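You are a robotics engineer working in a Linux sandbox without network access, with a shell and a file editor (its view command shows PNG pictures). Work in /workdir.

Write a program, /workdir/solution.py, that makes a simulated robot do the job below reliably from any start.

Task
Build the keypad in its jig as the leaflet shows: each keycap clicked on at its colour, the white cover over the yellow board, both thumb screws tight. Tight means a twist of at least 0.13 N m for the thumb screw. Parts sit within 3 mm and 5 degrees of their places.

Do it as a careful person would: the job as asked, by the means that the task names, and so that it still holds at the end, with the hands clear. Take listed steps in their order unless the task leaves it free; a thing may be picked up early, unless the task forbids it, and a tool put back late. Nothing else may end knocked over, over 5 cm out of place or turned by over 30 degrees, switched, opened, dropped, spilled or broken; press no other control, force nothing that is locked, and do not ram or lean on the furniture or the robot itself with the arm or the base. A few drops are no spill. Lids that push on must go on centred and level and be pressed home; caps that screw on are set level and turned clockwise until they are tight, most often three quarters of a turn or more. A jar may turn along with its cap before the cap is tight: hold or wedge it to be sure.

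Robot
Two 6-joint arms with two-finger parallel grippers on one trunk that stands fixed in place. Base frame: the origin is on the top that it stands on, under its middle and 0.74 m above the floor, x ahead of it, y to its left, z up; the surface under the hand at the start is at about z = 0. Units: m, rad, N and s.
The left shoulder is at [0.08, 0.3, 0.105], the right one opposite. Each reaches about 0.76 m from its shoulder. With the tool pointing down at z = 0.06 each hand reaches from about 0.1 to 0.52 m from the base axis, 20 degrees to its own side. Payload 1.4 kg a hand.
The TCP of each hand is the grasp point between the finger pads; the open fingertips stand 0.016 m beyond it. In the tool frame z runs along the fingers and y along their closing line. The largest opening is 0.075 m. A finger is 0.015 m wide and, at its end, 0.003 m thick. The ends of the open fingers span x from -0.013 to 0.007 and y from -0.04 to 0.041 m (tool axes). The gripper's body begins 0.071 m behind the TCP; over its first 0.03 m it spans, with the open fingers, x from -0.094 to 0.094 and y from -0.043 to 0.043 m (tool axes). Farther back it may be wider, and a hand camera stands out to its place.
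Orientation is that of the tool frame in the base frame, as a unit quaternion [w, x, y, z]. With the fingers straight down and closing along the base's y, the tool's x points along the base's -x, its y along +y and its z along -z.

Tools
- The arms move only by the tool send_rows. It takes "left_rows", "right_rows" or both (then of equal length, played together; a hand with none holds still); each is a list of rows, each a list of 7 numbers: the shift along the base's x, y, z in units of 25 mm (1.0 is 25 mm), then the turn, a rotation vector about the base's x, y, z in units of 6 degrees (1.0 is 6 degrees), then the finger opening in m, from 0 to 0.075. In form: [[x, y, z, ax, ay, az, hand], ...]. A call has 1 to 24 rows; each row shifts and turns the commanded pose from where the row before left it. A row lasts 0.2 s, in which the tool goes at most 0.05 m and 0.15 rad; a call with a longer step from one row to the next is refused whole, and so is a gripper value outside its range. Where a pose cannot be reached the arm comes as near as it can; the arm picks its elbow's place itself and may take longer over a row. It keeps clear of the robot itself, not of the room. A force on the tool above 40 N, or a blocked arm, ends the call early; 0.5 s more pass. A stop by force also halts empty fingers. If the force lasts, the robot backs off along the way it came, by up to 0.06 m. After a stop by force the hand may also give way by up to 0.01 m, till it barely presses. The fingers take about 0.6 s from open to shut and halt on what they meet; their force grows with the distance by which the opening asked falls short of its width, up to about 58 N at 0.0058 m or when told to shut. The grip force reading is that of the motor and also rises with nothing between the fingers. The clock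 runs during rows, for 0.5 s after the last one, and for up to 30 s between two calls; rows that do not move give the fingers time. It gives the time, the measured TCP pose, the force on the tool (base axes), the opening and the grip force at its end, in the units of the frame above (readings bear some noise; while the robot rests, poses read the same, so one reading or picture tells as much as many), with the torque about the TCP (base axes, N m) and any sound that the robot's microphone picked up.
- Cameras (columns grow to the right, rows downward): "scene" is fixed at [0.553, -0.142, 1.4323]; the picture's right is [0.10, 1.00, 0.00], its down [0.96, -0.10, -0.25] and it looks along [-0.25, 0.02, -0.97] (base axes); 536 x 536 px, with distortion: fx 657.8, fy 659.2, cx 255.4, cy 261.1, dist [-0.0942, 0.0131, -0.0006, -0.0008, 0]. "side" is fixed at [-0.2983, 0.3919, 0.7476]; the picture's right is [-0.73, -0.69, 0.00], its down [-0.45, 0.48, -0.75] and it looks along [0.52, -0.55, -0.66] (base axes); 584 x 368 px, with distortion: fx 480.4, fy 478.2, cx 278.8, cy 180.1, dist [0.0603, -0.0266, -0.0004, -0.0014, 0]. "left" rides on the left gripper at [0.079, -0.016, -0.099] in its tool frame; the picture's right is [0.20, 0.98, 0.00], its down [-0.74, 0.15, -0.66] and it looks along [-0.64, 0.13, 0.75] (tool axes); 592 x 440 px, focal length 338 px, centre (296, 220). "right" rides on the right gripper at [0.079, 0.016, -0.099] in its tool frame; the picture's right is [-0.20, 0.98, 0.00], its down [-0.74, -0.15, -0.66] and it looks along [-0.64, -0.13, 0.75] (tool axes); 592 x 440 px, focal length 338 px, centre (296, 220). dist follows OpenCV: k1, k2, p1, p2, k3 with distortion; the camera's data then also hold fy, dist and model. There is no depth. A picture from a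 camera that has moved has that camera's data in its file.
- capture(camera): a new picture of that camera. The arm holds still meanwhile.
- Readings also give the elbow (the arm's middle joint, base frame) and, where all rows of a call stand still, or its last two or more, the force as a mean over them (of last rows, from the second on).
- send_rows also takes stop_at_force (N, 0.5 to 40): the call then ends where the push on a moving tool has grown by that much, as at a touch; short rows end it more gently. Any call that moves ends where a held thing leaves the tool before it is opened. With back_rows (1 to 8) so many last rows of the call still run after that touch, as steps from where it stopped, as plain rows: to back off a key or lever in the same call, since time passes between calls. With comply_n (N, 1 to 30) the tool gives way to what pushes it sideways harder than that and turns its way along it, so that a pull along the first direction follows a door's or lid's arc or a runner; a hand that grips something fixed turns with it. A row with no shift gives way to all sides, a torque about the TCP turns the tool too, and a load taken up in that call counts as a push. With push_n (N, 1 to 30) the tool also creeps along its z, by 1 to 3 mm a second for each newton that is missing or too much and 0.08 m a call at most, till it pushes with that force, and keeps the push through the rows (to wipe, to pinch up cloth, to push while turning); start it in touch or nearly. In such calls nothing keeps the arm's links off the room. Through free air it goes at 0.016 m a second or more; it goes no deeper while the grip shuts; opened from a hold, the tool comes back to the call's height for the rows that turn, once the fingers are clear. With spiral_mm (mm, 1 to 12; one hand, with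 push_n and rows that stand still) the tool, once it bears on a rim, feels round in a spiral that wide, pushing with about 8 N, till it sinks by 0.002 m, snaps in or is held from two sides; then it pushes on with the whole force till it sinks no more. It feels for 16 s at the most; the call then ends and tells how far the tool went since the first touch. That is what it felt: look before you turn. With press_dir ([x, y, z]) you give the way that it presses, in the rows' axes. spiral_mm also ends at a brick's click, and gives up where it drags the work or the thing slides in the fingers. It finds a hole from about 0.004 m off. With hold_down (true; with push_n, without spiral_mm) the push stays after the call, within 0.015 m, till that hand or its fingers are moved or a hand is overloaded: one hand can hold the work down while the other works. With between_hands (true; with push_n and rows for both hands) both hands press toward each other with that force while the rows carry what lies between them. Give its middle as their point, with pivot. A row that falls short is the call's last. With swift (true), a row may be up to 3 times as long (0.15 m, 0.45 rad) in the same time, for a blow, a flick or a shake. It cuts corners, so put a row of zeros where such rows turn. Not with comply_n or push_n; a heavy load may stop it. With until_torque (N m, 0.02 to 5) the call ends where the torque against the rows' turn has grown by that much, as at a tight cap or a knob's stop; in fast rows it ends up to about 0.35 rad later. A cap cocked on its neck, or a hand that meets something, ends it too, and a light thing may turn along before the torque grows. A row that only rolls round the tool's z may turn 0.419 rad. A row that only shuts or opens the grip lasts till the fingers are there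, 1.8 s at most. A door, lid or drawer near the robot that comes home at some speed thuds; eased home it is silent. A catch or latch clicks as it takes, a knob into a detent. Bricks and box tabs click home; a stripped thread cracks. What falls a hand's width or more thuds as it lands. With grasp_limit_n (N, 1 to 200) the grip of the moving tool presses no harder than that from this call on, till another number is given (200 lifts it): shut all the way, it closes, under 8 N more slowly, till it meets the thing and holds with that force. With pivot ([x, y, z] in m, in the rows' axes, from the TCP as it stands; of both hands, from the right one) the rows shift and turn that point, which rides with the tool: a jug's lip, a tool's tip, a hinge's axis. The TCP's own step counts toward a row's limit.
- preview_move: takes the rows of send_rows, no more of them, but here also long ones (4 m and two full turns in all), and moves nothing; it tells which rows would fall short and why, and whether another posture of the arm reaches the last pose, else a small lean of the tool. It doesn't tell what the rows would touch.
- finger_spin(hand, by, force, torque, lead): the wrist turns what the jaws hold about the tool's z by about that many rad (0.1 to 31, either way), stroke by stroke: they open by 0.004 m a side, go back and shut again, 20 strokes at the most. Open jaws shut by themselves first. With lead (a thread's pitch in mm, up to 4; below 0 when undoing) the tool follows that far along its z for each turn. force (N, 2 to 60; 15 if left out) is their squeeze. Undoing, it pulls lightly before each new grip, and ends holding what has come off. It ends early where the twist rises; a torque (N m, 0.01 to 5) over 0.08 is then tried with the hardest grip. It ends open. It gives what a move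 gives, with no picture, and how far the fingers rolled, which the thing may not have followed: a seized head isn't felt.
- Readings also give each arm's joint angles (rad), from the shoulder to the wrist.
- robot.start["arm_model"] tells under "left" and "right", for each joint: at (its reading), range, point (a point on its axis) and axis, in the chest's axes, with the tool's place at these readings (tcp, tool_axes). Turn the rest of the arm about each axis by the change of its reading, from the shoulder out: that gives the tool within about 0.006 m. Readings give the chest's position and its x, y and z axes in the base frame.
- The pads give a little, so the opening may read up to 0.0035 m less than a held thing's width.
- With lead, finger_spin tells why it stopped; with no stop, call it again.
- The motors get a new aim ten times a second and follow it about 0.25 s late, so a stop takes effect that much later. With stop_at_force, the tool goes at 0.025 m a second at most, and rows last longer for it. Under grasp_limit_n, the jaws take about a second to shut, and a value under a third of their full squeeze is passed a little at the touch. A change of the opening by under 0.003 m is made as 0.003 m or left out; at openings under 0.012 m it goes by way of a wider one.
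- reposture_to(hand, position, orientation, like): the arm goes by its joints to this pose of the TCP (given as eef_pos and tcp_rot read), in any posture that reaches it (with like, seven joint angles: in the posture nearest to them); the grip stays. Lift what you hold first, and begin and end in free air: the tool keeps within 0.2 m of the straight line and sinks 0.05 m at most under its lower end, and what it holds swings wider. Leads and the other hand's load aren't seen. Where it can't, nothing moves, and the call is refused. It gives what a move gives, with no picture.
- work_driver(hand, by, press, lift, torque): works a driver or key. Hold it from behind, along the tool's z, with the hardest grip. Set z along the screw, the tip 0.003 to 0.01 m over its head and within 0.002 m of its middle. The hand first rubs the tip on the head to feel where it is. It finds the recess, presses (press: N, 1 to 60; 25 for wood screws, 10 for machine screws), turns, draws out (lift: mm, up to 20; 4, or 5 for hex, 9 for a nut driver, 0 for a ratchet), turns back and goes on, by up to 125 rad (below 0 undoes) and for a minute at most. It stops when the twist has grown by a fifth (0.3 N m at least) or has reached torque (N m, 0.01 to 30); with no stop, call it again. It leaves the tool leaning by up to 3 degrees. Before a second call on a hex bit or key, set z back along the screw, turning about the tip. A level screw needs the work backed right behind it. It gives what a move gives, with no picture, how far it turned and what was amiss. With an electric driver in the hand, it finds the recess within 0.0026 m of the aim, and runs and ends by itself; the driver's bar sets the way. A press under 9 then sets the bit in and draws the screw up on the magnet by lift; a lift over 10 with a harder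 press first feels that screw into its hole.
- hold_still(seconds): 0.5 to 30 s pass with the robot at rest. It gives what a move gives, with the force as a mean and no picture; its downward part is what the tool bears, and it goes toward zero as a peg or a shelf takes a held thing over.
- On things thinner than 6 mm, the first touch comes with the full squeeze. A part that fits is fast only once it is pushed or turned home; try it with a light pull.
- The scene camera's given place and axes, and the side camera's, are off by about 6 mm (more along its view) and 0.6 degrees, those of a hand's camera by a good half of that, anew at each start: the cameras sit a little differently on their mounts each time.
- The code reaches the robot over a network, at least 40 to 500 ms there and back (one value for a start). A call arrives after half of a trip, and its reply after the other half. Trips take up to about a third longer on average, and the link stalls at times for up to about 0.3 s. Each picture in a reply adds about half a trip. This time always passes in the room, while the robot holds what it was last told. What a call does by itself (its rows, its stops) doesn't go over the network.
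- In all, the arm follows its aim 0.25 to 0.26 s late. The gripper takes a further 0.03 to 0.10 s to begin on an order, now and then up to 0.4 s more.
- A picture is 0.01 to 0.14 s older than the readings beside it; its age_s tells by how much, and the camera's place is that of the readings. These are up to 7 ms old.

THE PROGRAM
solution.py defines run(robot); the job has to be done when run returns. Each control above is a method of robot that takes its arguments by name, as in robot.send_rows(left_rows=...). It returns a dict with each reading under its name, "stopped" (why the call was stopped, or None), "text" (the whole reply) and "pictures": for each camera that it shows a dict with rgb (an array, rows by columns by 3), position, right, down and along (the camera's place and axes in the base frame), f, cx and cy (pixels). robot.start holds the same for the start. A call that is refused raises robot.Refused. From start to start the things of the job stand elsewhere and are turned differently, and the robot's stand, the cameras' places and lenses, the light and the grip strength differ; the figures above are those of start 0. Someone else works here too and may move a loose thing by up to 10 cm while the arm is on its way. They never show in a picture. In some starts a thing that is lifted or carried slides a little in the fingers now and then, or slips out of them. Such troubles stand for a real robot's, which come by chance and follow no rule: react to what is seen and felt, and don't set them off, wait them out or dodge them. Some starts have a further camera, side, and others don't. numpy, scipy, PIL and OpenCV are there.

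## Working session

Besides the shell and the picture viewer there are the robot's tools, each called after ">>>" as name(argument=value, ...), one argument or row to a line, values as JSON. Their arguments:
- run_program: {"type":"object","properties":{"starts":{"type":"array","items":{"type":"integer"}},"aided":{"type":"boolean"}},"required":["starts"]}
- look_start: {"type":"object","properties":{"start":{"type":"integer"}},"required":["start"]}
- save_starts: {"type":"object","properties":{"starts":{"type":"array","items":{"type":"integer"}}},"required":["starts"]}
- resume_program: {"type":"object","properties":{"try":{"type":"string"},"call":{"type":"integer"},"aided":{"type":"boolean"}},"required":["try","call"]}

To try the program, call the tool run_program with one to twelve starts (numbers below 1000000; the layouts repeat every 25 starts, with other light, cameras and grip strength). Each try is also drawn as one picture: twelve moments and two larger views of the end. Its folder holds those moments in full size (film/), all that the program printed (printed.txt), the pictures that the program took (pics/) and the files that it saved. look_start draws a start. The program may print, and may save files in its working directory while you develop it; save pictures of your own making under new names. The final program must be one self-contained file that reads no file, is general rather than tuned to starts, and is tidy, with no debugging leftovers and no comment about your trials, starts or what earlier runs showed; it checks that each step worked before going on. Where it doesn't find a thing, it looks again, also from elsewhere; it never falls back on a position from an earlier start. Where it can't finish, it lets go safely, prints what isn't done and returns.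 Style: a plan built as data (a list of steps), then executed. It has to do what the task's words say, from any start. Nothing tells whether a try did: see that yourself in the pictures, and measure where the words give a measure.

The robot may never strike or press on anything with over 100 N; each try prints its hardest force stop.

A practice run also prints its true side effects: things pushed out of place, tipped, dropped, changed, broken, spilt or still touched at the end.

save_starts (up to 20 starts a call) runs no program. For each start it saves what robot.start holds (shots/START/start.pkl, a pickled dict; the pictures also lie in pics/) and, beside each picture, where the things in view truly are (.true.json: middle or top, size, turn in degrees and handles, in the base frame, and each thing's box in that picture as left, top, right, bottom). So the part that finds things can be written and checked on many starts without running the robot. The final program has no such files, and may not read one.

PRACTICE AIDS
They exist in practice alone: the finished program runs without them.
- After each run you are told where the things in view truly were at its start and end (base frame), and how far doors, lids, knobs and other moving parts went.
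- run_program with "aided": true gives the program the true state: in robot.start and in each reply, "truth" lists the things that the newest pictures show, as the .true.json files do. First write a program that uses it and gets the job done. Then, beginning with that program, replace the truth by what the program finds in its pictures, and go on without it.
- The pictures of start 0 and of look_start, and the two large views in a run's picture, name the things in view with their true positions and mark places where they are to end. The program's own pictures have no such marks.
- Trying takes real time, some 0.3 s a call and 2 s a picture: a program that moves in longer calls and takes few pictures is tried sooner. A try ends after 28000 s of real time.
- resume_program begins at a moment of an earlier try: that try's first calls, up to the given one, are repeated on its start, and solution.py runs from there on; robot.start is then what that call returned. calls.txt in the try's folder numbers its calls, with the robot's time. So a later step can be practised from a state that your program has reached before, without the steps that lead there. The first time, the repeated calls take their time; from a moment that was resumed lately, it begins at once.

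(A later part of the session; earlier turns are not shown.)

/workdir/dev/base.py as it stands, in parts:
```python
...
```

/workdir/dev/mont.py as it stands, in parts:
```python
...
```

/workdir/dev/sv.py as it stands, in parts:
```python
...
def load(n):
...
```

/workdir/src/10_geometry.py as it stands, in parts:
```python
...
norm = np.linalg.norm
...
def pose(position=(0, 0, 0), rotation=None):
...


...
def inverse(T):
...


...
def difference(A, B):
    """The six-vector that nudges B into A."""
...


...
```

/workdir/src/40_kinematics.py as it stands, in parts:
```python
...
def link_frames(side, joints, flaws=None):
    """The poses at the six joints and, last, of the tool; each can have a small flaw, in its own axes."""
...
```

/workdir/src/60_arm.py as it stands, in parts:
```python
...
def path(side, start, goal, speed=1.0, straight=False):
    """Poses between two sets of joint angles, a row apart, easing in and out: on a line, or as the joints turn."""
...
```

View /tmp/v.png

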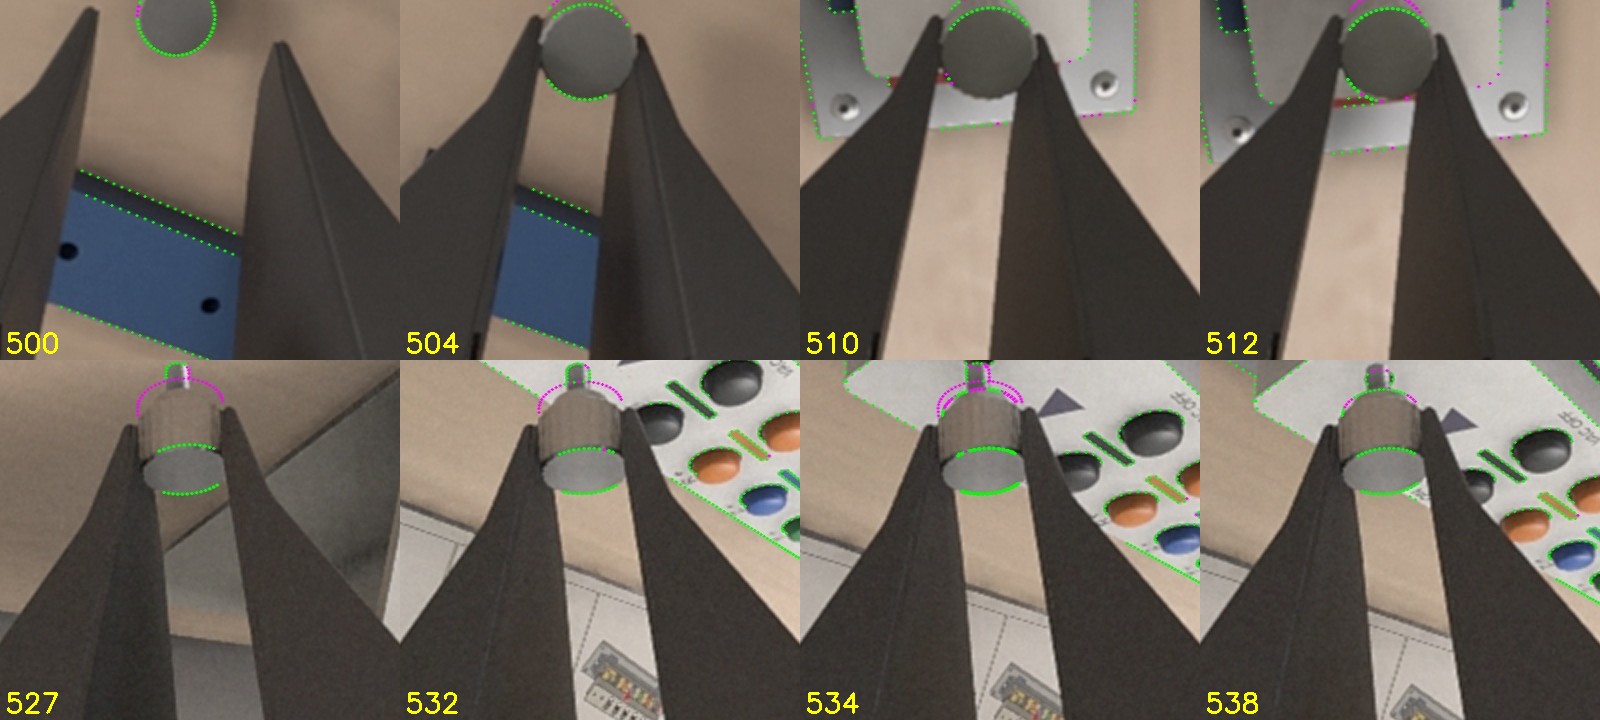

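```bash
cd /workdir && ls runs/025_start3/pics | head -5; cat runs/025_start3/pics/338*.json; cat > /tmp/a27.py <<'E'
import sys; sys.path.insert(0,'dev')
from base import *
np.set_printoptions(precision=1,suppress=True,linewidth=200)
for s in (3,2,5,8,13):
    d=f'runs/025_start{s}'; R=pickle.load(open(d+'/rec.pkl','rb')); out=[]; M={}
    for f in sorted(glob.glob(d+'/pics/*.json'),key=lambda f:int(f.split('/')[-1].split('_')[0])):
        if 'true' in f or 'scene' in f or 'side' in f: continue
        n,side=f.split('/')[-1][:-5].split('_'); n=int(n); j=json.load(open(f))
        r=[r for r in R if r['side']==side and r['call']==n-1]
        if not r: continue
        r=r[0]; axes=np.array([j['right'],j['down'],j['along']],float).T; C=pose(j['position'],Rotation.from_matrix(axes).as_matrix())
        m=inverse(link_frames(side,r['q'])[-1])@C; M.setdefault(side,m); e=difference(m,M[side]); out.append(norm(e[:3])*1e3)
        if norm(e[:3])>0.0022 or (s==3 and n in(336,338,383,385,430,475,480)): print(s,n,side,e*1e3,r['q'].round(2).tolist(),'err',(r['q']-(r['want'] if r['want'] is not None else r['q']))*1e3,r['n'])
    print(s,np.percentile(out,[50,90,99]))
E
python3 /tmp/a27.py
```

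```text
000_left.json
000_left.png
000_right.json
000_right.png
000_scene.json
3 42 left [ -10.5   36.1  -35.    19.8  -19.8 -508.3] [-0.53, 0.32, 1.85, 1.04, 0.01, 0.98] err [0. 0. 0. 0. 0. 0.] 0
3 46 left [  43.6  -96.2   31.8  -53.9   40.4 2144.8] [0.72, 0.07, 1.99, 1.14, -0.0, -0.41] err [-2.1 -6.4 -0.6  2.3 -7.9 -1.6] 20
3 70 left [ -16.4  -18.9  -17.5  -41.5  -10.3 1851.9] [-0.88, 0.72, 1.24, 1.24, 0.03, 1.41] err [0. 0. 0. 0. 0. 0.] 0
3 76 left [ -161.2   -87.5    25.4   -10.7     1.7 -2337.3] [-0.19, 0.25, 1.8, 1.16, 0.02, 0.01] err [-0.6  3.4 -0.9 -3.5  0.9 -2.9] 3
3 80 left [ -158.8   -86.6   -17.5   -11.6     5.3 -2341.8] [-0.19, 0.25, 1.83, 1.13, 0.01, 0.01] err [0. 0. 0. 0. 0. 0.] 0
3 127 left [  -9.9 -209.3   24.1  -30.2   -8.    13.1] [-0.36, 0.25, 1.73, 1.24, 0.01, 0.37] err [-4.5  1.4 -4.3  8.9 -5.2 -3.9] 6
3 129 left [ -12.9 -210.3    7.8  -43.   -11.6    8.8] [-0.36, 0.26, 1.79, 1.18, 0.01, 0.37] err [-0.1  0.1 -3.6  6.9 -1.  -0.1] 3
3 134 left [ -18.4 -210.7   21.   -35.1   -9.4    1.8] [-0.36, 0.25, 1.74, 1.23, 0.0, 0.37] err [-0.3 -0.3  2.6 -0.3  0.1  2.1] 4
3 140 left [  190.5   224.    -45.5   -59.8   140.3 -1301.3] [-1.04, 0.91, 0.73, 1.38, 0.03, -0.05] err [-2.2 -3.8  6.4 -4.2 -0.7  2. ] 6
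3 148 left [116.1 -12.9 -45.4  -1.1 184.1 538.2] [-0.26, 0.19, 1.9, 0.94, -0.02, -0.31] err [  1.8 -18.2 -34.5  40.7  -0.    3.9] 19
3 152 left [ 119.    53.4    8.4    1.6   -2.9 -760.1] [-1.23, 0.67, 1.17, 1.37, 0.04, 0.02] err [ -1.2   9.8 -14.6   6.7   7.1  -2.1] 11
3 155 left [  183.9   216.7   -49.5    44.4     1.7 -1017.1] [-1.23, 0.68, 1.32, 1.2, 0.03, 0.02] err [0. 0. 0. 0. 0. 0.] 0
3 166 left [-229.5 -151.4   28.3   33.7 -160.7 -497.3] [-0.47, 0.25, 1.72, 1.23, 0.01, 0.52] err [ 2.3 -4.  -1.1  3.1 -1.8  0.2] 4
3 191 left [ -25.6  250.3   62.2   46.3   48.3 -953.4] [-1.43, -0.29, 1.97, 1.45, 0.0, 0.02] err [  6.2 -18.   15.4  -2.8   3.3  19.8] 5
3 194 left [-104.5  191.7   80.1   50.3   55.8 -492.6] [-0.98, -0.27, 1.97, 1.45, -0.0, 0.01] err [ 1.5 -1.6  7.7 -0.7 -1.7  7.8] 5
3 211 right [ -58.3  155.5   81.3   30.5   -1.6 -657.4] [0.49, -0.27, 1.96, 1.46, -0.0, -0.0] err [-2.6 -1.6  2.5  2.1 -4.8 -4.8] 6
3 227 left [ 204.6   35.6  -62.1   -7.2  -78.1 -308.6] [-1.28, 0.58, 1.32, 1.31, 0.03, -0.03] err [-0.9 -4.  11.2 -4.4  0.   1.6] 6
3 230 left [ 191.4   68.4  -31.5    1.6  -72.3 -770.4] [-1.28, 0.56, 1.21, 1.43, 0.03, -0.03] err [ -0.4 -15.3  23.7 -11.2   0.3   1.2] 2
3 243 left [  208.4   308.4  -159.1   -74.     79.2 -1554. ] [-0.65, 0.72, 1.23, 1.1, -0.04, -0.46] err [  0.6   6.  -13.7  13.9   1.1  -6.5] 9
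3 257 left [ 231.4 -175.6   77.6  -46.2   59.  1615.3] [0.87, -0.31, 1.99, 1.46, -0.0, 0.0] err [ 2.  -6.3  3.9 -2.1 -0.1  3.8] 15
3 280 left [  -98.1   105.3   -34.8     6.   -187.5 -1290.7] [-0.99, 0.55, 1.53, 1.12, 0.03, -0.0] err [ 1.7  1.5  5.6 -9.1  3.9  6.9] 9
3 287 left [  -3.8  125.4   32.7  128.3 -103.3  519.7] [-0.39, 0.41, 1.45, 1.35, 0.02, -0.44] err [  5.8  -3.    9.5 -13.3  -3.9  11.3] 9
3 340 left [ 512.  -369.8  -32.  -114.2   87.8 -476.1] [0.55, 0.92, 0.64, 1.49, 0.01, -0.07] err [ 0.  -1.5  3.9 -3.9  2.4 -0.1] 5
3 350 left [-187.4   59.6   86.1   28.2   78.6  242.1] [-0.48, -0.28, 1.95, 1.45, -0.0, 0.01] err [ 4.6 -6.9 -5.8 -1.3 -1.4  6.9] 5
3 366 right [  64.3  -20.3   95.9  -18.  -322.8   38.3] [0.12, 0.34, 1.41, 1.39, -0.01, -0.01] err [-3.1  0.4 -0.3  1.6 -6.1 -6.8] 2
3 371 right [-356.8   51.5  119.1  144.3 -335.3  884. ] [0.97, -0.28, 1.97, 1.45, -0.0, -0.01] err [-5.4 -7.  10.1 -5.8 -0.8 -7.3] 5
3 383 left [ -11.1   37.2    4.9   -9.9   17.3 -510.9] [0.54, 0.98, 0.6, 1.44, 0.02, -0.07] err [ -6.8   0.8 -18.8   7.6   6.3  -3.9] 10
3 389 left [ 358.1   20.5  -73.7   74.9  102.4 1541.7] [0.54, 0.72, 0.83, 1.48, 0.01, -0.07] err [ -3.  -10.8  20.4  -7.7  -0.8  -2.9] 3
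3 414 right [ -4.9 -12.3  -1.5  -1.9  -7.  167.4] [1.44, -0.29, 1.97, 1.45, -0.0, -0.0] err [ 10.7 -16.4  13.   -0.5  -4.5  -0.2] 11
3 421 right [ -3.  -11.1  -0.6  -5.5  -2.1 183.1] [0.49, -0.28, 1.97, 1.45, 0.01, -0.0] err [ 0.4 -7.3 10.8 -6.   6.8 -3.8] 5
3 424 right [ -0.4 -15.3  -0.6 -10.3 -14.5 142.5] [0.0, -0.27, 1.96, 1.45, 0.0, 0.01] err [ 2.5  0.6  1.2 -1.7  2.  14.5] 5
3 430 left [ -16.5   31.8   -2.5    7.5   -1.7 -499.9] [0.54, 0.96, 0.64, 1.42, 0.02, -0.07] err [ -5.  -14.   15.9  -9.7   3.7  -0.2] 10
3 432 left [ -21.2   33.7   21.1   -3.6    4.4 -507.5] [0.54, 0.92, 0.64, 1.47, 0.02, -0.06] err [ 1.9  7.5 -5.4  4.2  0.9  3.8] 4
3 454 left [ -24.9   34.    -1.5   -1.7   -3.8 -500.7] [0.87, -0.31, 1.99, 1.46, 0.0, 0.0] err [ 2.3 -2.7  6.8 -3.2  1.8  4. ] 2
3 463 right [  18.3   18.5   -1.4  -11.8  -14.6 -311.3] [0.97, -0.26, 1.96, 1.45, 0.01, 0.01] err [-3.9 11.5  1.  -7.   6.1 10.4] 5
3 466 right [  12.2   22.7    0.6   -9.5    0.6 -317.8] [0.5, -0.28, 1.96, 1.46, 0.0, 0.0] err [  6.9 -13.8   2.2   4.4   3.9   2.7] 5
3 469 right [  15.5   20.2    1.2    1.7   -4.  -331.4] [0.0, -0.27, 1.96, 1.45, -0.0, -0.0] err [ 3.2 -3.5  1.4 -4.  -2.  -0.8] 5
3 472 right [-7.7  0.9  0.9 -6.2 -4.5 -5.7] [-0.16, -0.31, 1.98, 1.47, 0.0, 0.01] err [10.7 -2.7 -2.5  0.9  3.7 12.4] 3
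3 478 left [ -17.7   32.6  -39.7   16.1   -5.  -499.8] [0.54, 0.95, 0.84, 1.25, 0.01, -0.07] err [-2.1  0.9 -0.9  2.5 -3.1 -2.6] 2
3 484 left [ 300.6    9.2  -23.8   12.4    8.8 1384.5] [0.39, 0.51, 1.16, 1.46, -0.0, -0.07] err [ -0.3 -10.5  15.5 -13.5  -2.7   2.4] 3
3 487 left [  -57.   -201.4   -58.   -144.7    67.4 -1026.7] [-0.44, 0.19, 1.79, 1.17, 0.16, 1.06] err [-0.8  1.2  2.   0.8 -1.6 -0.5] 3
3 496 left [   18.2  -153.7  -113.8  -234.7   -46.7 -2447.1] [-0.43, 0.22, 1.9, 1.02, 0.18, 1.07] err [0. 0. 0. 0. 0. 0.] 0
3 550 left [  120.7  -219.7   -17.7   439.3   280.5 -2802.6] [0.05, 0.21, 1.84, 1.16, 0.01, -1.07] err [ -2.2  15.9 -17.    0.7  -4.3 -10.4] 6
3 562 left [ -64.8   22.   -37.4  -50.7  371.1 -758.3] [0.06, 0.19, 1.86, 1.17, 0.01, -1.05] err [-0.2  1.4  2.2  3.6  0.8  4.8] 20
3 636 left [ -115.1   -24.6    -0.3    13.6    30.6 -2034.6] [-0.13, 0.24, 1.8, 1.16, -0.0, 0.29] err [0. 0. 0. 0. 0. 0.] 0
3 715 left [ -14.2   34.7    0.7    2.8    0.4 -501.8] [-0.57, 0.48, 1.46, 1.27, 0.02, -1.16] err [ 0.3  2.2 -8.7  1.3 -0.9 -0.6] 2
3 757 left [ -13.4   33.6    0.1    3.2   -1.4 -500.8] [-0.57, 0.48, 1.46, 1.26, 0.02, -1.16] err [ 0.5  0.9 -1.7  1.2  1.3  0.5] 2
3 781 left [ -12.    36.1  -24.7   -0.7    0.5 -501.1] [-0.57, 0.48, 1.46, 1.27, 0.02, -1.16] err [ 0.4  0.6 -5.   2.8  0.1  0.6] 2
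3 784 left [ -14.    34.4  -24.3   -0.3    0.6 -503.3] [-0.57, 0.48, 1.46, 1.27, 0.02, -1.16] err [-0.2 -0.  -2.8  1.3  0.1  0. ] 2
3 801 left [ -15.    32.2   -1.6    7.2   -0.1 -502.8] [-0.57, 0.48, 1.47, 1.26, 0.02, -1.16] err [ 0.7 -0.6  4.4 -1.  -1.3  0.7] 2
3 866 left [ -14.5   34.7  -24.5    6.3   -0.7 -504.3] [-0.57, 0.48, 1.47, 1.26, 0.02, -1.16] err [ 0.7 -3.3  5.7 -0.5 -0.1  0.3] 2
3 869 left [ -14.5   34.2  -25.6    1.9   -0.1 -503.3] [-0.57, 0.48, 1.47, 1.26, 0.02, -1.16] err [-0.3 -2.3  3.8 -2.4 -0.3 -0.7] 2
3 885 left [ -13.7   34.5    0.5    5.1   -1.1 -500.6] [-0.57, 0.48, 1.46, 1.26, 0.02, -1.16] err [ 0.7  0.7 -3.8  0.8  1.   0. ] 2
3 899 left [ -14.8   32.8   -0.2    8.1   -2.  -502.3] [-0.57, 0.48, 1.47, 1.26, 0.02, -1.16] err [ 1.9 -0.8  3.9 -1.4  1.5  1.8] 2
3 951 left [ -14.8   33.6  -25.9   15.4   -3.3 -503.7] [-0.57, 0.48, 1.48, 1.26, 0.02, -1.16] err [ 0.6 -2.1  7.2 -0.7  1.1  0.1] 2
3 955 left [ -14.6   35.7  -25.     9.1    0.5 -504.9] [-0.57, 0.48, 1.46, 1.27, 0.02, -1.16] err [-2.4  5.  -9.8  3.8 -2.  -1.1] 2
3 970 left [ -15.3   33.6    0.1    4.6   -1.1 -501.7] [-0.57, 0.48, 1.47, 1.26, 0.02, -1.16] err [0. 0. 0. 0. 0. 0.] 0
3 1042 left [ -14.4   35.3   -1.6    9.    -0.4 -503.2] [-0.57, 0.48, 1.47, 1.27, 0.02, -1.16] err [ 0.5  2.  -0.8  1.5  0.6 -1.1] 2
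3 1086 left [ -14.5   33.4   -1.1   10.    -0.2 -502.6] [-0.57, 0.48, 1.47, 1.26, 0.02, -1.16] err [ 0.7  0.5  2.4  1.2 -0.6  0. ] 2
3 1122 left [ -14.4   33.5  -25.2    4.8   -0.8 -502.2] [-0.57, 0.48, 1.47, 1.26, 0.02, -1.16] err [ 0.5 -2.4  3.6 -2.  -0.  -0.9] 2
3 1125 left [ -14.8   34.2  -25.1    5.2   -0.9 -504.1] [-0.57, 0.48, 1.47, 1.26, 0.02, -1.16] err [-1.3  0.4 -1.7  0.5  0.  -0.8] 2
3 1210 left [ -15.1   34.2  -26.5    4.1   -0.2 -503.9] [-0.57, 0.48, 1.47, 1.26, 0.02, -1.16] err [-0.7 -1.6  2.2 -0.4  0.4 -1.5] 2
3 1213 left [ -16.1   34.5  -26.2    3.1    3.7 -508.5] [-0.57, 0.47, 1.47, 1.26, 0.02, -1.16] err [-2.8 -4.9  7.6 -2.2 -2.4 -1.2] 2
3 1215 left [ -14.3   33.5   -0.3   15.9   -2.3 -500.4] [-0.57, 0.48, 1.46, 1.27, 0.02, -1.16] err [ 0.8  2.8 -2.9  4.5 -0.4 -1.4] 2
3 1327 left [ -13.8   34.     0.2    4.2   -0.7 -502.4] [-0.57, 0.48, 1.47, 1.26, 0.02, -1.16] err [ 0.7 -0.2  0.  -0.4  1.5  1.4] 2
3 1341 left [ -14.7   32.9   -0.4    6.7   -1.8 -502.5] [-0.57, 0.48, 1.47, 1.26, 0.02, -1.16] err [-0.2 -1.7  1.6 -0.4  1.6  0.5] 2
3 1368 left [ -16.1   33.5   -0.8    4.3    0.2 -504. ] [-0.57, 0.48, 1.47, 1.26, 0.02, -1.16] err [-2.8 -0.2 -0.9 -0.9 -0.7 -2.1] 2
3 1454 left [ -14.9   33.5   -0.4    4.7   -0.2 -501.3] [-0.57, 0.48, 1.47, 1.26, 0.02, -1.16] err [-1.1 -2.1  2.6  0.1 -0.2 -1.1] 2
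3 1463 left [ -14.5   33.9  -28.3    8.1   -0.4 -502.8] [-0.57, 0.48, 1.47, 1.26, 0.02, -1.16] err [ 0.7  0.4  1.7 -1.5 -0.3  0.6] 2
3 1481 left [ -14.4   33.7    0.2   13.5   -3.7 -501.1] [-0.57, 0.48, 1.46, 1.27, 0.02, -1.16] err [ 0.2  4.3 -6.6  8.8  0.2 -0.9] 2
3 1524 left [ -13.9   33.7   -1.6    4.7    0.4 -500.4] [-0.57, 0.48, 1.47, 1.26, 0.02, -1.16] err [ 0.5 -1.6  6.7 -5.2 -0.1 -0.9] 2
3 1592 left [ -14.4   34.8    0.8   -0.2    0.6 -502.4] [-0.57, 0.48, 1.47, 1.26, 0.02, -1.16] err [-1.2 -0.3 -2.3 -1.9  0.3  0.8] 2
3 1606 left [ -14.8   33.7   -0.5    3.    -1.9 -501.4] [-0.57, 0.48, 1.47, 1.26, 0.02, -1.16] err [ 0.4  1.7 -3.8  1.7  1.5  0.4] 2
3 1630 left [ -13.2   33.9  -24.3    9.5   -1.4 -499.2] [-0.57, 0.48, 1.47, 1.27, 0.02, -1.16] err [ 0.9  0.5 -3.4  6.2  0.3  0.4] 2
3 1650 left [ -14.2   32.8   -1.5    7.2   -0.9 -499.5] [-0.57, 0.48, 1.48, 1.26, 0.02, -1.16] err [ 1.2 -1.6  5.1 -1.9 -0.4 -1.1] 2
3 1663 left [ -14.4   34.4    0.8   -0.1    2.1 -504.1] [-0.57, 0.48, 1.47, 1.26, 0.02, -1.16] err [ 0.1 -0.6  2.  -1.3 -1.4 -1. ] 2
3 1706 left [ -14.2   33.2   -2.3    6.9   -0.3 -502.1] [-0.57, 0.48, 1.47, 1.26, 0.02, -1.16] err [ 1.8  0.4  4.7 -0.2 -0.7  0.2] 2
3 1715 left [ -13.3   34.5  -27.2    8.8   -0.7 -502.5] [-0.57, 0.48, 1.48, 1.26, 0.02, -1.16] err [-0.2 -0.8  6.5 -0.5 -0.5  1.8] 2
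3 1718 left [ -13.9   35.6  -24.4    0.5    2.5 -504. ] [-0.57, 0.48, 1.46, 1.26, 0.02, -1.16] err [-1.6  0.5 -8.3  1.7 -1.3  0.3] 2
3 1736 left [ -13.3   32.4   -0.8    7.4   -1.1 -499.4] [-0.57, 0.48, 1.47, 1.26, 0.02, -1.16] err [ 2.4 -1.   2.5 -1.1  1.6  1.9] 2
3 1749 left [ -14.3   32.9   -0.3    7.8   -2.6 -499.5] [-0.57, 0.48, 1.47, 1.26, 0.02, -1.16] err [ 0.1 -0.6  3.5  1.3  0.7  1.1] 2
3 1790 left [ -16.    33.7   -2.2   10.    -0.4 -503.3] [-0.57, 0.48, 1.47, 1.26, 0.02, -1.16] err [-1.2  0.8 -1.3  0.7 -1.  -2.5] 2
3 1804 left [ -14.2   33.7  -25.4   12.    -0.5 -501.1] [-0.57, 0.48, 1.47, 1.26, 0.02, -1.16] err [0. 0. 0. 0. 0. 0.] 0
3 1820 left [ -13.1   33.9   -0.6    7.1   -1.  -498.9] [-0.56, 0.48, 1.47, 1.26, 0.02, -1.16] err [ 1.7  2.4 -5.2  1.7  1.  -0.6] 2
3 1835 left [ -13.6   33.9   -0.9    5.6   -1.5 -503. ] [-0.57, 0.48, 1.47, 1.26, 0.02, -1.16] err [ 0.6  1.5 -3.4  0.2  0.6  1.6] 2
3 1874 left [ -14.8   33.1   -1.     8.7   -0.6 -503.6] [-0.57, 0.48, 1.47, 1.26, 0.02, -1.16] err [-1.1 -0.1  2.7 -0.7 -0.3 -0.8] 2
3 1888 left [ -15.8   33.4   -0.3    6.5   -1.6 -506.1] [-0.57, 0.48, 1.47, 1.26, 0.02, -1.16] err [0. 0. 0. 0. 0. 0.] 0
3 1902 left [ -14.9   33.    -0.4    2.9   -0.6 -501.9] [-0.57, 0.47, 1.47, 1.26, 0.02, -1.16] err [ 0.7 -3.4  2.2 -2.4 -0.3  0.6] 2
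3 1931 left [ -14.8   32.6   -1.6   10.9   -2.8 -501.1] [-0.57, 0.48, 1.48, 1.26, 0.02, -1.16] err [-0.2 -0.4  6.2 -0.8  1.  -0.4] 2
3 1968 left [ -12.9   34.   -26.7    3.3   -1.  -498.6] [-0.56, 0.48, 1.48, 1.26, 0.02, -1.16] err [ 2.6 -0.2  5.7 -3.6  0.6 -0. ] 2
3 1971 left [ -14.6   33.5  -25.8    4.7    0.9 -502.5] [-0.57, 0.47, 1.47, 1.26, 0.02, -1.16] err [-1.5 -2.6  4.  -0.8 -0.7 -0.4] 2
3 [ 44.7 257.6 423. ]
2 38 left [  11.5 -156.4  -28.4  -17.8   29.9 -682.5] [-0.76, 0.53, 1.53, 1.14, 0.01, 0.81] err [ -0.6 -14.9 -36.   54.   -3.5  -1.1] 20
2 44 left [-293.7  150.4   17.1  -18.7   58.6 -619.8] [0.1, -0.29, 2.31, 1.18, -0.0, 1.77] err [ 3.5 -8.5 -2.6  4.1 -7.6 -0.7] 10
2 48 left [-293.1  149.3   25.5  -35.3   74.9 -624.8] [0.1, -0.27, 2.31, 1.18, 0.01, 1.77] err [ 0.7 -1.2  2.4  0.6  1.6  2.3] 6
2 85 right [ -125.7   205.7   121.3  -387.1   -16.1 -1607.4] [-0.7, -0.3, 1.97, 1.46, -0.0, -0.0] err [  0.6   8.1 -10.6  -1.3  -1.4  -1.5] 21
2 120 left [  -93.6    27.    -40.3    93.6   235.4 -1822.2] [-0.62, 0.43, 1.58, 1.19, 0.01, 0.17] err [  3.  -18.2 -39.6  51.   -0.2  -0.6] 19
2 122 left [  -96.1    26.4     1.6    98.4   237.2 -1817.7] [-0.62, 0.42, 1.5, 1.29, 0.01, 0.17] err [ 1.5  3.6 -3.4  5.7  1.4 -0.2] 4
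2 198 right [-133.8  -15.    34.8 -227.3  -73.3  -85.2] [-0.54, -0.51, 2.43, 1.13, -0.12, -0.85] err [-3.2  2.4 -9.8  7.2  0.6  2.3] 15
2 216 right [  80.5 -212.1  -14.6    7.6  181.1  169.1] [0.85, 0.79, 0.89, 1.34, 0.08, 0.54] err [ 1.1  2.8 -4.   4.1  0.2 -1. ] 4
2 220 right [-45.3 -12.3 -43.    1.2  10.7 437.4] [0.53, 0.18, 2.05, 0.93, -0.01, -0.05] err [ 3.1  2.5  1.2 -1.8  0.8  2. ] 9
2 238 right [ 133.5 -118.7   19.7  -24.8 -183.7 1214.6] [0.78, -0.14, 2.2, 1.11, -0.02, -0.06] err [ 0.5 -2.2 -0.9  3.2 -0.3  0.4] 6
2 241 right [-303.2   31.7   26.6   -7.6 -171.6 1218.1] [0.79, -0.16, 2.08, 1.25, -0.01, -0.06] err [ 5.5  1.2  1.4 -4.5  0.7 -0.7] 2
2 243 right [ -21.2 -106.    32.  -125.3 -120.8 -349.2] [0.72, 0.66, 1.13, 1.38, -0.02, 1.45] err [-0.3  1.1  0.1  4.   0.3  0.1] 2
2 296 left [-206.8 -181.3   95.2   98.2  -45.8  756.2] [0.88, -0.27, 1.96, 1.45, -0.0, -0.01] err [  5.    4.2   1.9   1.2  -3.4 -13.8] 5
2 323 left [-205.1 -311.7  -65.3  -70.8   17.3 -412.7] [0.23, 0.29, 1.75, 1.17, 0.0, 1.55] err [ 1.8  2.7 -0.4  0.8  2.8  1.9] 6
2 326 left [-213.6 -272.2  -30.9  -61.5    1.8 -883.6] [0.23, 0.26, 1.64, 1.31, 0.0, 1.55] err [-2.  -6.2 11.3 -7.8  0.4 -0.7] 2
2 335 left [  149.7  -163.9   -86.6    55.    -47.3 -2528.3] [-0.76, 0.52, 1.49, 1.19, 0.01, 0.81] err [0. 0. 0. 0. 0. 0.] 0
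2 344 right [  179.   -238.4  -107.2    -8.    -25.7 -1314.2] [0.14, 0.43, 1.67, 1.07, 0.0, 0.71] err [-1.  -2.4  5.2 -1.7  9.3  3.3] 2
2 350 right [ 132.9 -103.6   -0.8    7.7    5.1 1561.6] [1.35, 0.29, 1.4, 1.45, -0.01, 0.0] err [  8.2 -19.3  21.8 -15.5  -0.1  15.2] 15
2 353 right [ 165.  -125.4 -107.8   -0.9    0.1 2043. ] [1.35, 0.32, 1.78, 1.04, -0.01, -0.0] err [  5.6 -14.4  22.3 -16.2   1.8   6.8] 4
2 356 right [ 195.8 -134.1 -113.4  -17.    -0.  2486. ] [1.35, 0.34, 1.79, 1.02, -0.0, -0.0] err [0. 0. 0. 0. 0. 0.] 0
2 366 left [ 322.5  369.4  -13.5   55.6   -5.2 -510.9] [-1.33, 0.37, 1.75, 1.07, 0.02, -0.01] err [0. 0. 0. 0. 0. 0.] 0
2 371 left [-99.4  17.4  13.8 -33.1  21.2 537.8] [-0.41, 0.33, 1.55, 1.32, 0.0, 0.11] err [ 6.4  4.4  2.6  0.4 -6.7  6.5] 8
< truncated lines 120-129 >
...] 20
2 737 left [ -14.7   34.2    1.    -2.    27.  -518.3] [-0.27, 0.27, 1.76, 1.19, 0.0, -1.06] err [ 3.4  5.7 -4.1  6.9 -2.5  3.1] 20
2 778 left [ -16.    35.5  -25.2   13.6   25.6 -528.9] [-0.28, 0.27, 1.76, 1.19, 0.0, -1.06] err [-2.3  4.1 -1.7  8.2 -3.9  1.3] 20
2 816 left [ -18.6   34.5    0.6  -20.2   29.3 -526.2] [-0.28, 0.27, 1.76, 1.17, 0.01, -1.06] err [-2.1 -0.3 -0.5 -4.1 -0.1 -1.3] 2
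2 882 left [ -14.3   34.5  -25.5  -18.    29.4 -517.8] [-0.28, 0.26, 1.76, 1.17, 0.0, -1.06] err [-2.8 -2.6  1.  -9.6 -1.  -1.5] 2
2 901 left [ -14.3   32.6    1.1  -20.4   27.9 -515.5] [-0.27, 0.26, 1.76, 1.17, 0.0, -1.06] err [-0.1 -1.9 -0.3 -2.2  0.1 -5.7] 2
2 934 left [ -16.8   33.8    1.4  -27.2   23.8 -514.4] [-0.27, 0.26, 1.77, 1.17, 0.01, -1.06] err [ 0.  -4.4  2.3 -7.4  3.6 -2.3] 2
2 952 left [ -17.3   31.8    2.1  -19.    26.9 -520.8] [-0.27, 0.26, 1.77, 1.18, 0.0, -1.06] err [-1.3 -2.6  2.2  1.5 -0.8 -1.9] 20
2 968 left [ -16.8   32.5    0.1  -17.2   31.8 -516.8] [-0.27, 0.26, 1.77, 1.17, 0.0, -1.06] err [ 1.6 -5.2  5.  -7.2  0.4 -1.9] 2
2 984 left [ -16.    30.    -1.2    5.6   23.8 -522.3] [-0.27, 0.26, 1.77, 1.18, 0.0, -1.06] err [ 3.6  3.  -1.7  7.6 -3.4  2.5] 20
2 1001 left [ -15.6   32.3   -0.1   -7.1   26.2 -523. ] [-0.27, 0.27, 1.76, 1.18, 0.0, -1.06] err [-0.2  9.2 -5.5  8.2 -0.5  0.5] 20
2 1033 left [ -17.4   33.    -1.2    3.4   25.8 -527.1] [-0.27, 0.27, 1.76, 1.19, 0.0, -1.06] err [-1.6  8.3 -6.6  9.8 -0.4 -3.2] 20
2 1067 left [ -15.3   32.8    1.3  -26.8   25.2 -527.8] [-0.27, 0.26, 1.76, 1.17, 0.01, -1.05] err [-0.2 -3.2  0.6 -4.8  4.   0.6] 3
2 1081 left [ -14.1   35.5  -25.1  -16.    30.3 -517. ] [-0.27, 0.26, 1.77, 1.17, 0.0, -1.06] err [-1.7 -1.7  3.7 -7.  -1.4 -5.2] 2
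2 1116 left [ -15.9   31.5    1.1  -18.    22.7 -524.6] [-0.27, 0.26, 1.76, 1.17, 0.01, -1.05] err [ 2.8 -3.  -1.2 -1.8  2.2  7.5] 13
2 1133 left [ -16.2   33.     0.1   -7.7   27.2 -518.1] [-0.27, 0.27, 1.76, 1.18, 0.0, -1.06] err [ 1.8  0.2 -0.9  2.5 -3.4  0.2] 13
2 1148 left [ -15.9   31.6   -0.5  -18.1   28.9 -530.4] [-0.27, 0.26, 1.77, 1.17, 0.01, -1.05] err [ 3.  -3.8  6.7 -6.7 -0.   7.5] 13
2 1182 left [ -15.5   32.7    1.3   -3.4   23.7 -517.4] [-0.27, 0.26, 1.76, 1.18, 0.01, -1.06] err [-0.6 -0.5  0.  -0.5  0.3 -1.1] 13
2 1211 left [ -17.2   32.    -0.7  -11.9   24.1 -523.1] [-0.27, 0.26, 1.77, 1.17, 0.01, -1.06] err [-1.5 -4.5  7.9 -6.1 -1.4 -4.1] 13
2 1241 left [ -16.8   30.9    0.1   -5.7   22.6 -520.7] [-0.27, 0.26, 1.76, 1.18, 0.01, -1.05] err [0. 0. 0. 0. 0. 0.] 0
2 [ 44.  314.6 432.4]
5 42 left [  5.    1.  -40.2   7.3   6.9   8.4] [-0.67, 0.4, 1.73, 1.03, 0.0, 0.95] err [0. 0. 0. 0. 0. 0.] 0
5 48 left [  174.3  -137.6    93.2   333.2   -12.3 -3090.5] [1.07, 0.01, 2.05, 1.26, 0.07, -0.48] err [ 9.8  0.8  2.6 -0.3 -0.8 10.4] 24
5 52 left [  188.7  -137.6     8.5   337.7    -8.3 -3093.1] [1.06, 0.08, 2.2, 1.05, 0.08, -0.49] err [0. 0. 0. 0. 0. 0.] 0
5 64 left [-311.   167.2  -73.1    9.5   33.5  -12.8] [-0.37, 0.16, 2.01, 0.94, 0.17, -1.9] err [-1.8 -1.   2.  -1.5  0.3 -9.9] 2
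5 70 left [ 1.7  2.6 -1.  -8.2  0.8  5.5] [-0.36, 0.13, 1.93, 1.05, 0.18, -1.89] err [-2.9  1.6 -4.7  2.8  0.3 -0.1] 5
5 75 left [  -80.5   149.9   -35.3   241.3    83.4 -2603.1] [-1.06, 0.5, 1.6, 1.07, 0.01, 0.03] err [-1.4 -4.8  5.8 -6.5  0.1 -1. ] 9
5 77 left [  -81.3   151.      5.1   243.4    80.8 -2603.4] [-1.05, 0.47, 1.48, 1.22, 0.01, 0.04] err [ 0.9  2.5 -2.3 -0.1  0.4 -0.7] 6
5 130 left [ 124.7   60.7  -32.7   92.8  157.3 1065.5] [-0.69, 0.74, 1.03, 1.27, -0.1, -0.65] err [-2.8 -1.7 -2.4 -0.7  1.  -2.4] 2
5 144 left [ -32.7  -15.6    5.3  -63.4  185.9 -777.9] [-0.49, 0.13, 1.85, 1.04, 0.1, 0.59] err [ 2.4  3.5 -3.7  2.6  2.4  2.4] 4
5 154 left [ -26.8 -131.7   -1.9   73.5  188.2  250.5] [-0.49, 0.09, 1.9, 0.92, -0.24, -0.67] err [-7.4 -1.9 -2.   6.3 -3.  -3.9] 11
5 159 left [ -30.8 -130.9  -26.2   69.4  192.6  258.4] [-0.48, 0.11, 1.98, 0.81, -0.24, -0.67] err [  0.5 -25.9 -38.3  58.7  -1.3  -0.7] 19
5 172 left [-140.  -212.8   26.3    1.2 -338.4  263.2] [-0.59, 0.38, 1.63, 1.17, 0.01, 0.24] err [-3.3 -0.5  5.8 -4.2 -1.9  1.8] 4
5 264 right [-292.1  306.9  -85.5 -479.   113.3 2720.6] [1.1, 0.78, 1.05, 1.2, 0.15, -1.79] err [  5.1 -23.2 -35.5  50.3  28.6   0.3] 19
5 268 right [ 12.4 -33.9 -23.4   3.1 -14.2 426.1] [1.1, 0.79, 1.04, 1.21, 0.14, -1.79] err [  1.  -16.3 -48.   56.4  13.3   0.3] 19
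5 272 right [ 14.8 -31.   -3.1  -2.2 -43.7 435.7] [1.11, 0.78, 1.05, 1.2, 0.17, -1.79] err [  8.5 -18.1 -38.9  51.3  43.1  -1.5] 19
5 289 right [  9.2 -34.4   1.7   0.1  -7.5 424.8] [1.1, 0.8, 1.01, 1.24, 0.13, -1.79] err [ 0.3 -0.   1.3 -0.1  3.7 -1.5] 3
5 293 right [  5.9 -35.5  26.  -14.4 -16.5 422.7] [1.1, 0.77, 0.95, 1.3, 0.14, -1.79] err [ 0.5  1.3 -8.8  8.2 -2.1 -1.6] 4
5 298 right [-109.5  -35.3    1.6 -484.7  100.6 3001.2] [0.79, 0.93, 0.7, 1.47, -0.22, 1.57] err [ 0.5 -7.4 10.5 -4.4 -1.4 -3.7] 2
5 302 right [-102.2  -35.7  -15.9 -498.   106.3 2990.1] [0.79, 0.92, 0.79, 1.38, -0.23, 1.57] err [  1.2   5.9 -11.6  -0.    1.1  -0.2] 2
5 306 right [ -95.8  -31.5  -25.9 -581.9   87.  2969.1] [0.78, 0.89, 0.9, 1.3, -0.29, 1.56] err [ -9.4 -22.2  -5.8  18.9 -45.2  -4.8] 19
5 311 right [ -285.    -21.3     5.8   178.5    47.8 -1672.1] [0.76, 0.22, 1.81, 1.06, -0.05, -0.03] err [-0.2  4.7 -4.4  1.5 -4.8  6.7] 13
5 315 right [ -290.8   -23.1     7.2   175.7    54.  -1660.2] [0.76, 0.2, 1.84, 1.06, -0.05, -0.05] err [ 3.1 -6.7  8.8 -0.3 -0.6  1.8] 6
5 323 right [-123.9    7.7   -9.3 -237.3  106.7 3037.5] [0.86, 0.67, 1.2, 1.21, -0.05, 1.62] err [ -4.9 -19.4 -25.3  37.4 -11.7  -3.2] 19
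5 372 right [  87.4   -1.3 -183.   133.8  630.1  418.5] [0.4, 0.53, 1.6, 0.34, -0.12, -0.1] err [ 0.3 -4.1 13.5 -8.1 -8.7  9.1] 2
5 378 right [-167.7  195.    59.4  -67.4   22.9 1832.6] [0.54, 0.52, 1.16, 1.47, -0.01, -0.1] err [ -2.5  -4.9  13.   -6.3 -10.6  -2.8] 6
5 401 left [ -69.     6.    37.4  109.4 -174.7 1334.5] [-0.26, 0.27, 1.72, 1.2, -0.01, 0.03] err [0. 0. 0. 0. 0. 0.] 0
5 404 left [ -72.1    3.7   70.8  102.3 -167.3 1333.1] [-0.25, 0.25, 1.64, 1.29, -0.0, 0.04] err [-1.7 -0.7  4.3  1.5 -8.4 -8.3] 2
5 407 left [ -70.     3.7   10.4   99.6 -160.  1329.3] [-0.25, 0.26, 1.72, 1.19, 0.0, 0.05] err [0. 0. 0. 0. 0. 0.] 0
5 [119.8 286.5 411.5]
8 39 left [-185.6  174.7   35.9   42.3   11.8 2963.6] [-0.31, 0.05, 2.02, 1.03, -0.0, -1.91] err [9.  4.4 4.6 1.5 0.2 2.6] 3
8 52 left [ 181.8 -314.2   46.    24.7   80.3 -610.8] [0.88, 0.02, 2.03, 1.03, -0.01, -0.1] err [ 4.5 -5.5 -4.7  0.6  0.5 -1.8] 10
8 56 left [ 176.2 -314.6   53.7   29.    83.2 -626.8] [0.87, 0.02, 2.03, 1.02, -0.01, -0.1] err [-4.7 -2.6  4.3 -6.  -0.2 -1.9] 6
8 59 left [  4.5   0.4  48.2   7.1   6.8 -12.9] [-0.32, 0.04, 1.97, 1.08, 0.01, -1.91] err [ 1.5  0.9 -2.8  5.7 11.4  4.1] 10
8 72 left [ -163.1    65.2   -14.3   -20.    -18.4 -1578.7] [-0.83, 0.37, 1.79, 0.93, 0.01, -0.84] err [-2.7 -3.9  7.1 -5.4 -0.4 -1.1] 9
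8 74 left [ -160.3    70.7    58.1   -32.    -29.7 -1586.3] [-0.83, 0.33, 1.67, 1.09, 0.01, -0.84] err [-1.2 -2.7 -2.6 -1.9  1.7  1. ] 6
8 90 left [ -52.4  138.3   -3.4  -23.1  -20.7 -518.9] [-1.3, 0.67, 1.31, 1.1, 0.01, -0.8] err [0. 0. 0. 0. 0. 0.] 0
8 94 left [  27.7  -29.6   42.4   -6.2   10.  -262.6] [-0.21, 0.21, 1.76, 1.12, -0.01, 0.03] err [ 5.6  0.1 -0.2  1.6 -6.8  5.3] 12
8 96 left [  26.8  -25.2   42.4   -8.    -0.4 -254.9] [-0.21, 0.23, 1.81, 1.06, -0.0, 0.02] err [-1.9  5.3 -5.4  4.6 -0.6 -6.2] 3
8 105 left [-102.9  -94.7    3.2   -1.     9.8 -802.3] [-1.27, 0.43, 1.68, 0.96, 0.02, 0.03] err [-0.4 -0.1 -0.9 -1.7  1.3  8.1] 9
8 116 left [  -8.8    4.6   32.   -18.4   19.2 -545.2] [-0.41, 0.16, 1.93, 0.99, 0.0, 0.37] err [0. 0. 0. 0. 0. 0.] 0
8 124 left [ -45.6  226.4   42.2 -124.5 -128.5 1555.8] [-1.14, 0.84, 0.9, 1.38, 0.18, -1.42] err [ 2.   2.2 -7.9  4.2  1.2  2.4] 6
8 129 left [ 195.1  -74.8   74.6  -63.5 -124.7 1579.6] [-0.2, 0.37, 1.66, 1.21, 0.08, -0.48] err [ 0.4 -3.6  8.6 -5.3  1.4  0.3] 3
8 132 left [  26.3   85.6   23.2  -81.3 -164.5 1056. ] [-0.2, 0.39, 1.69, 1.17, 0.07, -0.48] err [  0.4  -9.4 -34.8  41.6  -1.8  -0.6] 19
8 152 left [ -105.3   -12.5    41.6  -177.4   422.1 -1572.3] [-0.38, -0.08, 2.06, 0.88, 0.29, 0.86] err [-0.1  1.6 -0.6 -3.   0.8 -0.4] 4
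8 154 left [  25.3 -238.   121.4  -26.5  130.8  588.8] [0.88, -0.31, 1.98, 1.47, 0.0, 0.01] err [ 7.1  1.  -5.4  2.6  0.9  6.1] 17
8 175 left [-280.6  387.9   16.2  159.  -304.9 1283.2] [-1.45, 0.5, 1.58, 1.0, 0.01, -1.46] err [ -0.2  -8.8  20.5 -15.5  -3.7   4.3] 9
8 204 left [ -16.5 -395.7   15.6   42.5   50.8 -781.2] [-0.58, 0.27, 1.79, 1.02, 0.01, 0.18] err [ -1.4 -21.9 -36.2  54.5  -2.6  -1.8] 19
8 232 left [ 124.9   22.8   19.4  -42.4   18.2 -521.7] [-0.95, 0.6, 1.26, 1.22, 0.02, 0.34] err [-10.   -1.3  -2.5   3.9   6.3 -12.7] 18
8 234 left [ 127.7   18.5   36.7  -29.1   13.1 -531.4] [-0.94, 0.61, 1.24, 1.23, 0.01, 0.35] err [ -3.3   7.1 -10.4   6.2   0.1  -2.6] 2
8 268 left [-389.8 -281.9   40.4   56.4  -72.5  135.7] [0.36, 0.4, 1.52, 1.16, -0.01, 1.51] err [ 3.  -9.2  7.8 -7.7 -4.3 -3. ] 10
8 278 left [ -54.2  -30.5   42.6    2.     8.2 -274. ] [-0.59, 0.17, 1.81, 1.1, 0.01, 0.97] err [ 0.9 -2.7  3.7 -1.4  2.6  1.3] 2
8 280 left [ -55.1  -33.1   35.7    4.8    8.3 -266. ] [-0.59, 0.2, 1.88, 1.0, 0.01, 0.96] err [ 0.9  4.9 -5.3  1.1  1.3 -0.9] 4
8 293 left [ -281.   -240.3    36.3    19.3    23.1 -1837.2] [-0.61, 0.81, 0.92, 1.36, 0.01, 0.94] err [ 0.   0.  -2.3  0.  -1.5  0.4] 5
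8 296 left [  42.7 -122.7   52.1   19.7    3.3  509.3] [-0.04, 0.14, 1.8, 1.15, -0.0, -0.32] err [-0.6 -1.7  1.6  2.3 -5.4  2.1] 15
8 298 left [  41.1 -120.7   55.    18.3   11.1  520.8] [-0.04, 0.14, 1.87, 1.09, 0.0, -0.32] err [-0.9 -0.7  6.7 -2.5  0.7 -0.5] 3
8 308 left [ -26.5  563.2  -27.6   32.5  181.3 1181.5] [-0.65, 0.93, 0.81, 1.2, -0.1, -0.68] err [ 0.1 -3.6  3.8 -1.1  0.1 -8.3] 8
8 322 left [  43.8  269.    27.9  124.   136.2 1560.7] [-0.65, 0.97, 0.62, 1.36, -0.1, -0.66] err [  2.5  -4.1   8.7 -10.3   1.3   1.1] 5
8 344 left [ -16.7   76.    18.6    4.4   -4.2 1043.3] [0.06, 0.04, 2.01, 1.04, -0.0, -1.27] err [-0.4 -3.7  2.5 -0.1  3.8  0.9] 20
8 347 left [ 219.3  -72.5   56.1  150.  -113.5 1300.7] [0.07, 0.05, 2.01, 1.04, -0.01, -1.27] err [ 2.3  7.9 -1.3 -3.9  1.7  0.8] 20
8 351 left [ 218.6  -73.5   57.3  167.4 -116.3 1286.2] [0.07, 0.04, 2.01, 1.04, -0.01, -1.26] err [ 2.1  3.2 -1.3  0.8  1.7  1.9] 20
8 359 left [ 218.1  -71.2   54.5  151.  -107.7 1304.8] [0.07, 0.04, 2.0, 1.04, -0.01, -1.26] err [ 0.9  6.2 -5.2 -0.  -3.  -0.3] 2
8 379 left [  7.9  -2.4  41.8 -16.6   1.3 -15.9] [0.07, 0.03, 2.02, 1.04, -0.0, -1.26] err [ 0.2 -5.8  9.8 -6.2  4.7  4.3] 20
8 450 left [-140.8  137.1   39.1  -37.1  -35.4 -785. ] [-0.62, 0.39, 1.58, 1.11, 0.01, -1.16] err [ 1.8 -3.4 -0.8 -6.5  2.3  1.8] 2
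8 479 left [  8.9  -1.   44.1 -27.2  13.6  -5.6] [-0.62, 0.39, 1.58, 1.11, 0.0, -1.17] err [-0.2 -4.  -0.5 -6.1 -2.5 -3.6] 2
8 [148.  381.5 535.1]
13 74 left [  40.4 -130.9  -29.4    5.7  -10.2 -190.7] [-0.6, 0.15, 1.88, 1.01, 0.03, 0.98] err [ 2.7 -4.3  1.9  2.8  2.6  1.1] 6
13 77 left [ -1.2   3.8  -6.3 -12.1 -12.4  -2.6] [-0.6, 0.14, 1.84, 1.06, 0.02, 0.98] err [ 0.1  1.9 -1.6  3.7 -0.7  0.2] 2
13 79 left [  232.7   -13.1     5.2  -263.4    -5.2 -2740.1] [1.24, -0.06, 2.05, 1.05, 0.0, -0.72] err [ 1.9 -3.6 -7.   3.3 -4.   2.6] 27
13 83 left [  228.4   -13.2   -33.   -249.7    -4.4 -2742. ] [1.24, 0.0, 2.2, 0.84, 0.01, -0.72] err [0. 0. 0. 0. 0. 0.] 0
13 94 left [-356.4  133.   -60.9   -8.7 -160.8 -385.3] [-0.32, 0.05, 2.1, 0.91, 0.03, -1.89] err [  3.4 -16.  -29.7  47.4   2.8  -1.6] 15
13 103 left [  42.2  -18.1  -94.9   77.2   43.8 2866.8] [-0.96, 0.78, 1.12, 1.14, 0.02, 0.9] err [-2.9  3.4 -7.6  5.2 -1.3 -0.6] 9
13 105 left [  46.1  -22.   -22.5   91.8   27.8 2870.1] [-0.95, 0.77, 0.97, 1.3, 0.02, 0.9] err [ 2.7 -4.5 -5.7  2.3  0.5  0. ] 6
13 114 left [ -150.5  -124.    -43.      2.3    21.6 -1836.5] [-0.23, 0.11, 1.97, 0.97, 0.02, 0.04] err [0. 0. 0. 0. 0. 0.] 0
13 119 left [ 167.8  167.6  -31.8  -60.6   34.1 -261.1] [-1.54, 0.58, 1.28, 1.17, 0.03, 0.57] err [-0.4 -6.6 13.9 -5.4  0.9 -4. ] 3
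13 127 left [28.1 -7.  45.5 -2.8 -3.   2.1] [-0.21, 0.16, 1.54, 1.34, 0.02, 0.05] err [ 2.  -3.   3.3  1.4 -2.8  3.3] 15
13 140 left [ -19.4  -80.6  -58.    54.3   -5.2 1043.8] [-1.07, 0.54, 1.52, 0.98, 0.03, -0.01] err [0. 0. 0. 0. 0. 0.] 0
13 144 left [ -99.  -277.4   -3.3  124.   -45.4 1326.2] [-0.42, 0.1, 1.88, 1.06, 0.02, 0.36] err [ -6.6   0.1   1.3  -1.1  -5.4 -11.6] 8
13 150 left [ -14.2    5.4  -46.6  -23.5    7.9 -528. ] [-0.41, 0.11, 1.97, 0.95, 0.02, 0.38] err [0. 0. 0. 0. 0. 0.] 0
13 160 left [ 117.3 -111.9   -6.1  100.9   42.7 1322.1] [-0.24, 0.18, 1.79, 1.07, 0.01, -0.5] err [-0.2 -3.4  4.5 -6.  -5.4  4.2] 13
13 165 left [ 115.1 -114.1  -30.4   86.1   32.6 1315.7] [-0.24, 0.2, 1.87, 0.97, 0.02, -0.5] err [  2.6 -23.1 -36.4  54.6  -1.2   2.8] 19
13 186 left [  -60.6   -24.6   -20.5   106.1  -124.2 -1830. ] [-0.68, 0.18, 1.85, 1.13, -0.13, 0.89] err [ 3.3 -4.7  4.2  0.2  0.2  0.7] 4
13 188 left [  29.9 -224.4   71.6   83.   -63.2  611. ] [0.87, -0.31, 1.98, 1.47, -0.0, 0.01] err [-2.9 -0.  -0.9  4.6 -1.7  5.1] 19
13 207 left [115.8 246.8 -48.9 -91.7 191.  240.8] [-1.38, 0.31, 1.68, 1.04, 0.02, -0.06] err [ -4.5 -12.5  21.5 -15.9  -2.9  -8.3] 18
13 209 left [124.6 240.5 -49.2 -87.  194.  225.7] [-1.38, 0.32, 1.66, 1.05, 0.02, -0.03] err [-0.1 -6.  12.9 -5.4 -2.2 11.3] 2
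13 240 left [  14.9 -204.7  -33.1   80.6    4.1  543.8] [-0.59, 0.23, 1.83, 0.98, 0.03, 0.2] err [0. 0. 0. 0. 0. 0.] 0
13 264 left [ -25.7   48.9  -60.9  -25.7   -8.7 -264.1] [-1.37, 0.37, 1.77, 0.9, 0.03, -0.04] err [ 4.  -1.8  5.2 -4.5  3.9  6. ] 9
13 269 left [  96.1  178.2   -2.2  -89.9   -8.1 -556.5] [-1.36, 0.32, 1.55, 1.16, 0.03, -0.01] err [ 1.5  2.8  2.7 -5.2  0.6  8.7] 2
13 363 left [ 15.4 -52.9 -21.4  24.8  -6.1  25.6] [0.4, 0.72, 1.03, 1.13, 0.11, 0.59] err [-1.  -2.  -4.   1.5  0.1 -0.9] 6
13 377 left [  -40.4  -178.2  -145.2   -69.1   259.2 -1078.1] [-0.51, 0.08, 2.01, 0.87, 0.18, 1.06] err [0. 0. 0. 0. 0. 0.] 0
13 383 left [  312.7   114.   -252.1  -258.1   309.6 -1190.8] [-0.84, 1.01, 0.47, 1.29, 0.01, -0.06] err [  -1.8  -14.9   34.8 -109.6   -1.4   -4.8] 3
13 400 left [-278.8 -111.4   85.9   98.4 -259.9 1052.1] [0.87, -0.27, 1.96, 1.46, -0.0, 0.01] err [-2.2 -3.7  0.3  3.4  0.   7.6] 5
13 411 left [ -68.4  -45.1  -13.   306.6  -94.6 2328.9] [0.17, -0.11, 2.15, 1.0, 0.02, -0.59] err [-2.7 -1.3 -0.5  0.7  2.3 -5.4] 6
13 427 left [ 118.2  -50.5  -21.7    4.8   -5.6 1867.5] [0.44, -0.27, 1.95, 1.45, -0.0, -0.0] err [ 4.  -1.2 -5.5 -2.4 -4.1 -3.1] 5
13 430 left [ 111.7  -55.4  -19.7   -6.7   -2.8 1846.4] [0.88, -0.27, 1.96, 1.45, 0.0, 0.01] err [ 5.  -1.5  4.6 -1.4  3.6 14.8] 5
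13 433 left [  68.1  -62.2  -18.7   -5.8   -5.5 1353.7] [0.87, -0.31, 1.98, 1.47, 0.0, -0.0] err [-3.6 -0.3 -5.7  4.2  0.8 -4.5] 2
13 442 left [  324.7   122.   -296.4  -474.1   354.8 -1585.5] [-0.83, 0.97, 0.4, 1.25, 0.02, -0.07] err [  -1.4   29.1  -33.2 -242.4    7.9  -22.2] 20
13 [162.2 308.7 443.9]cat: 'runs/025_start3/pics/338*.json': No such file or directory
```

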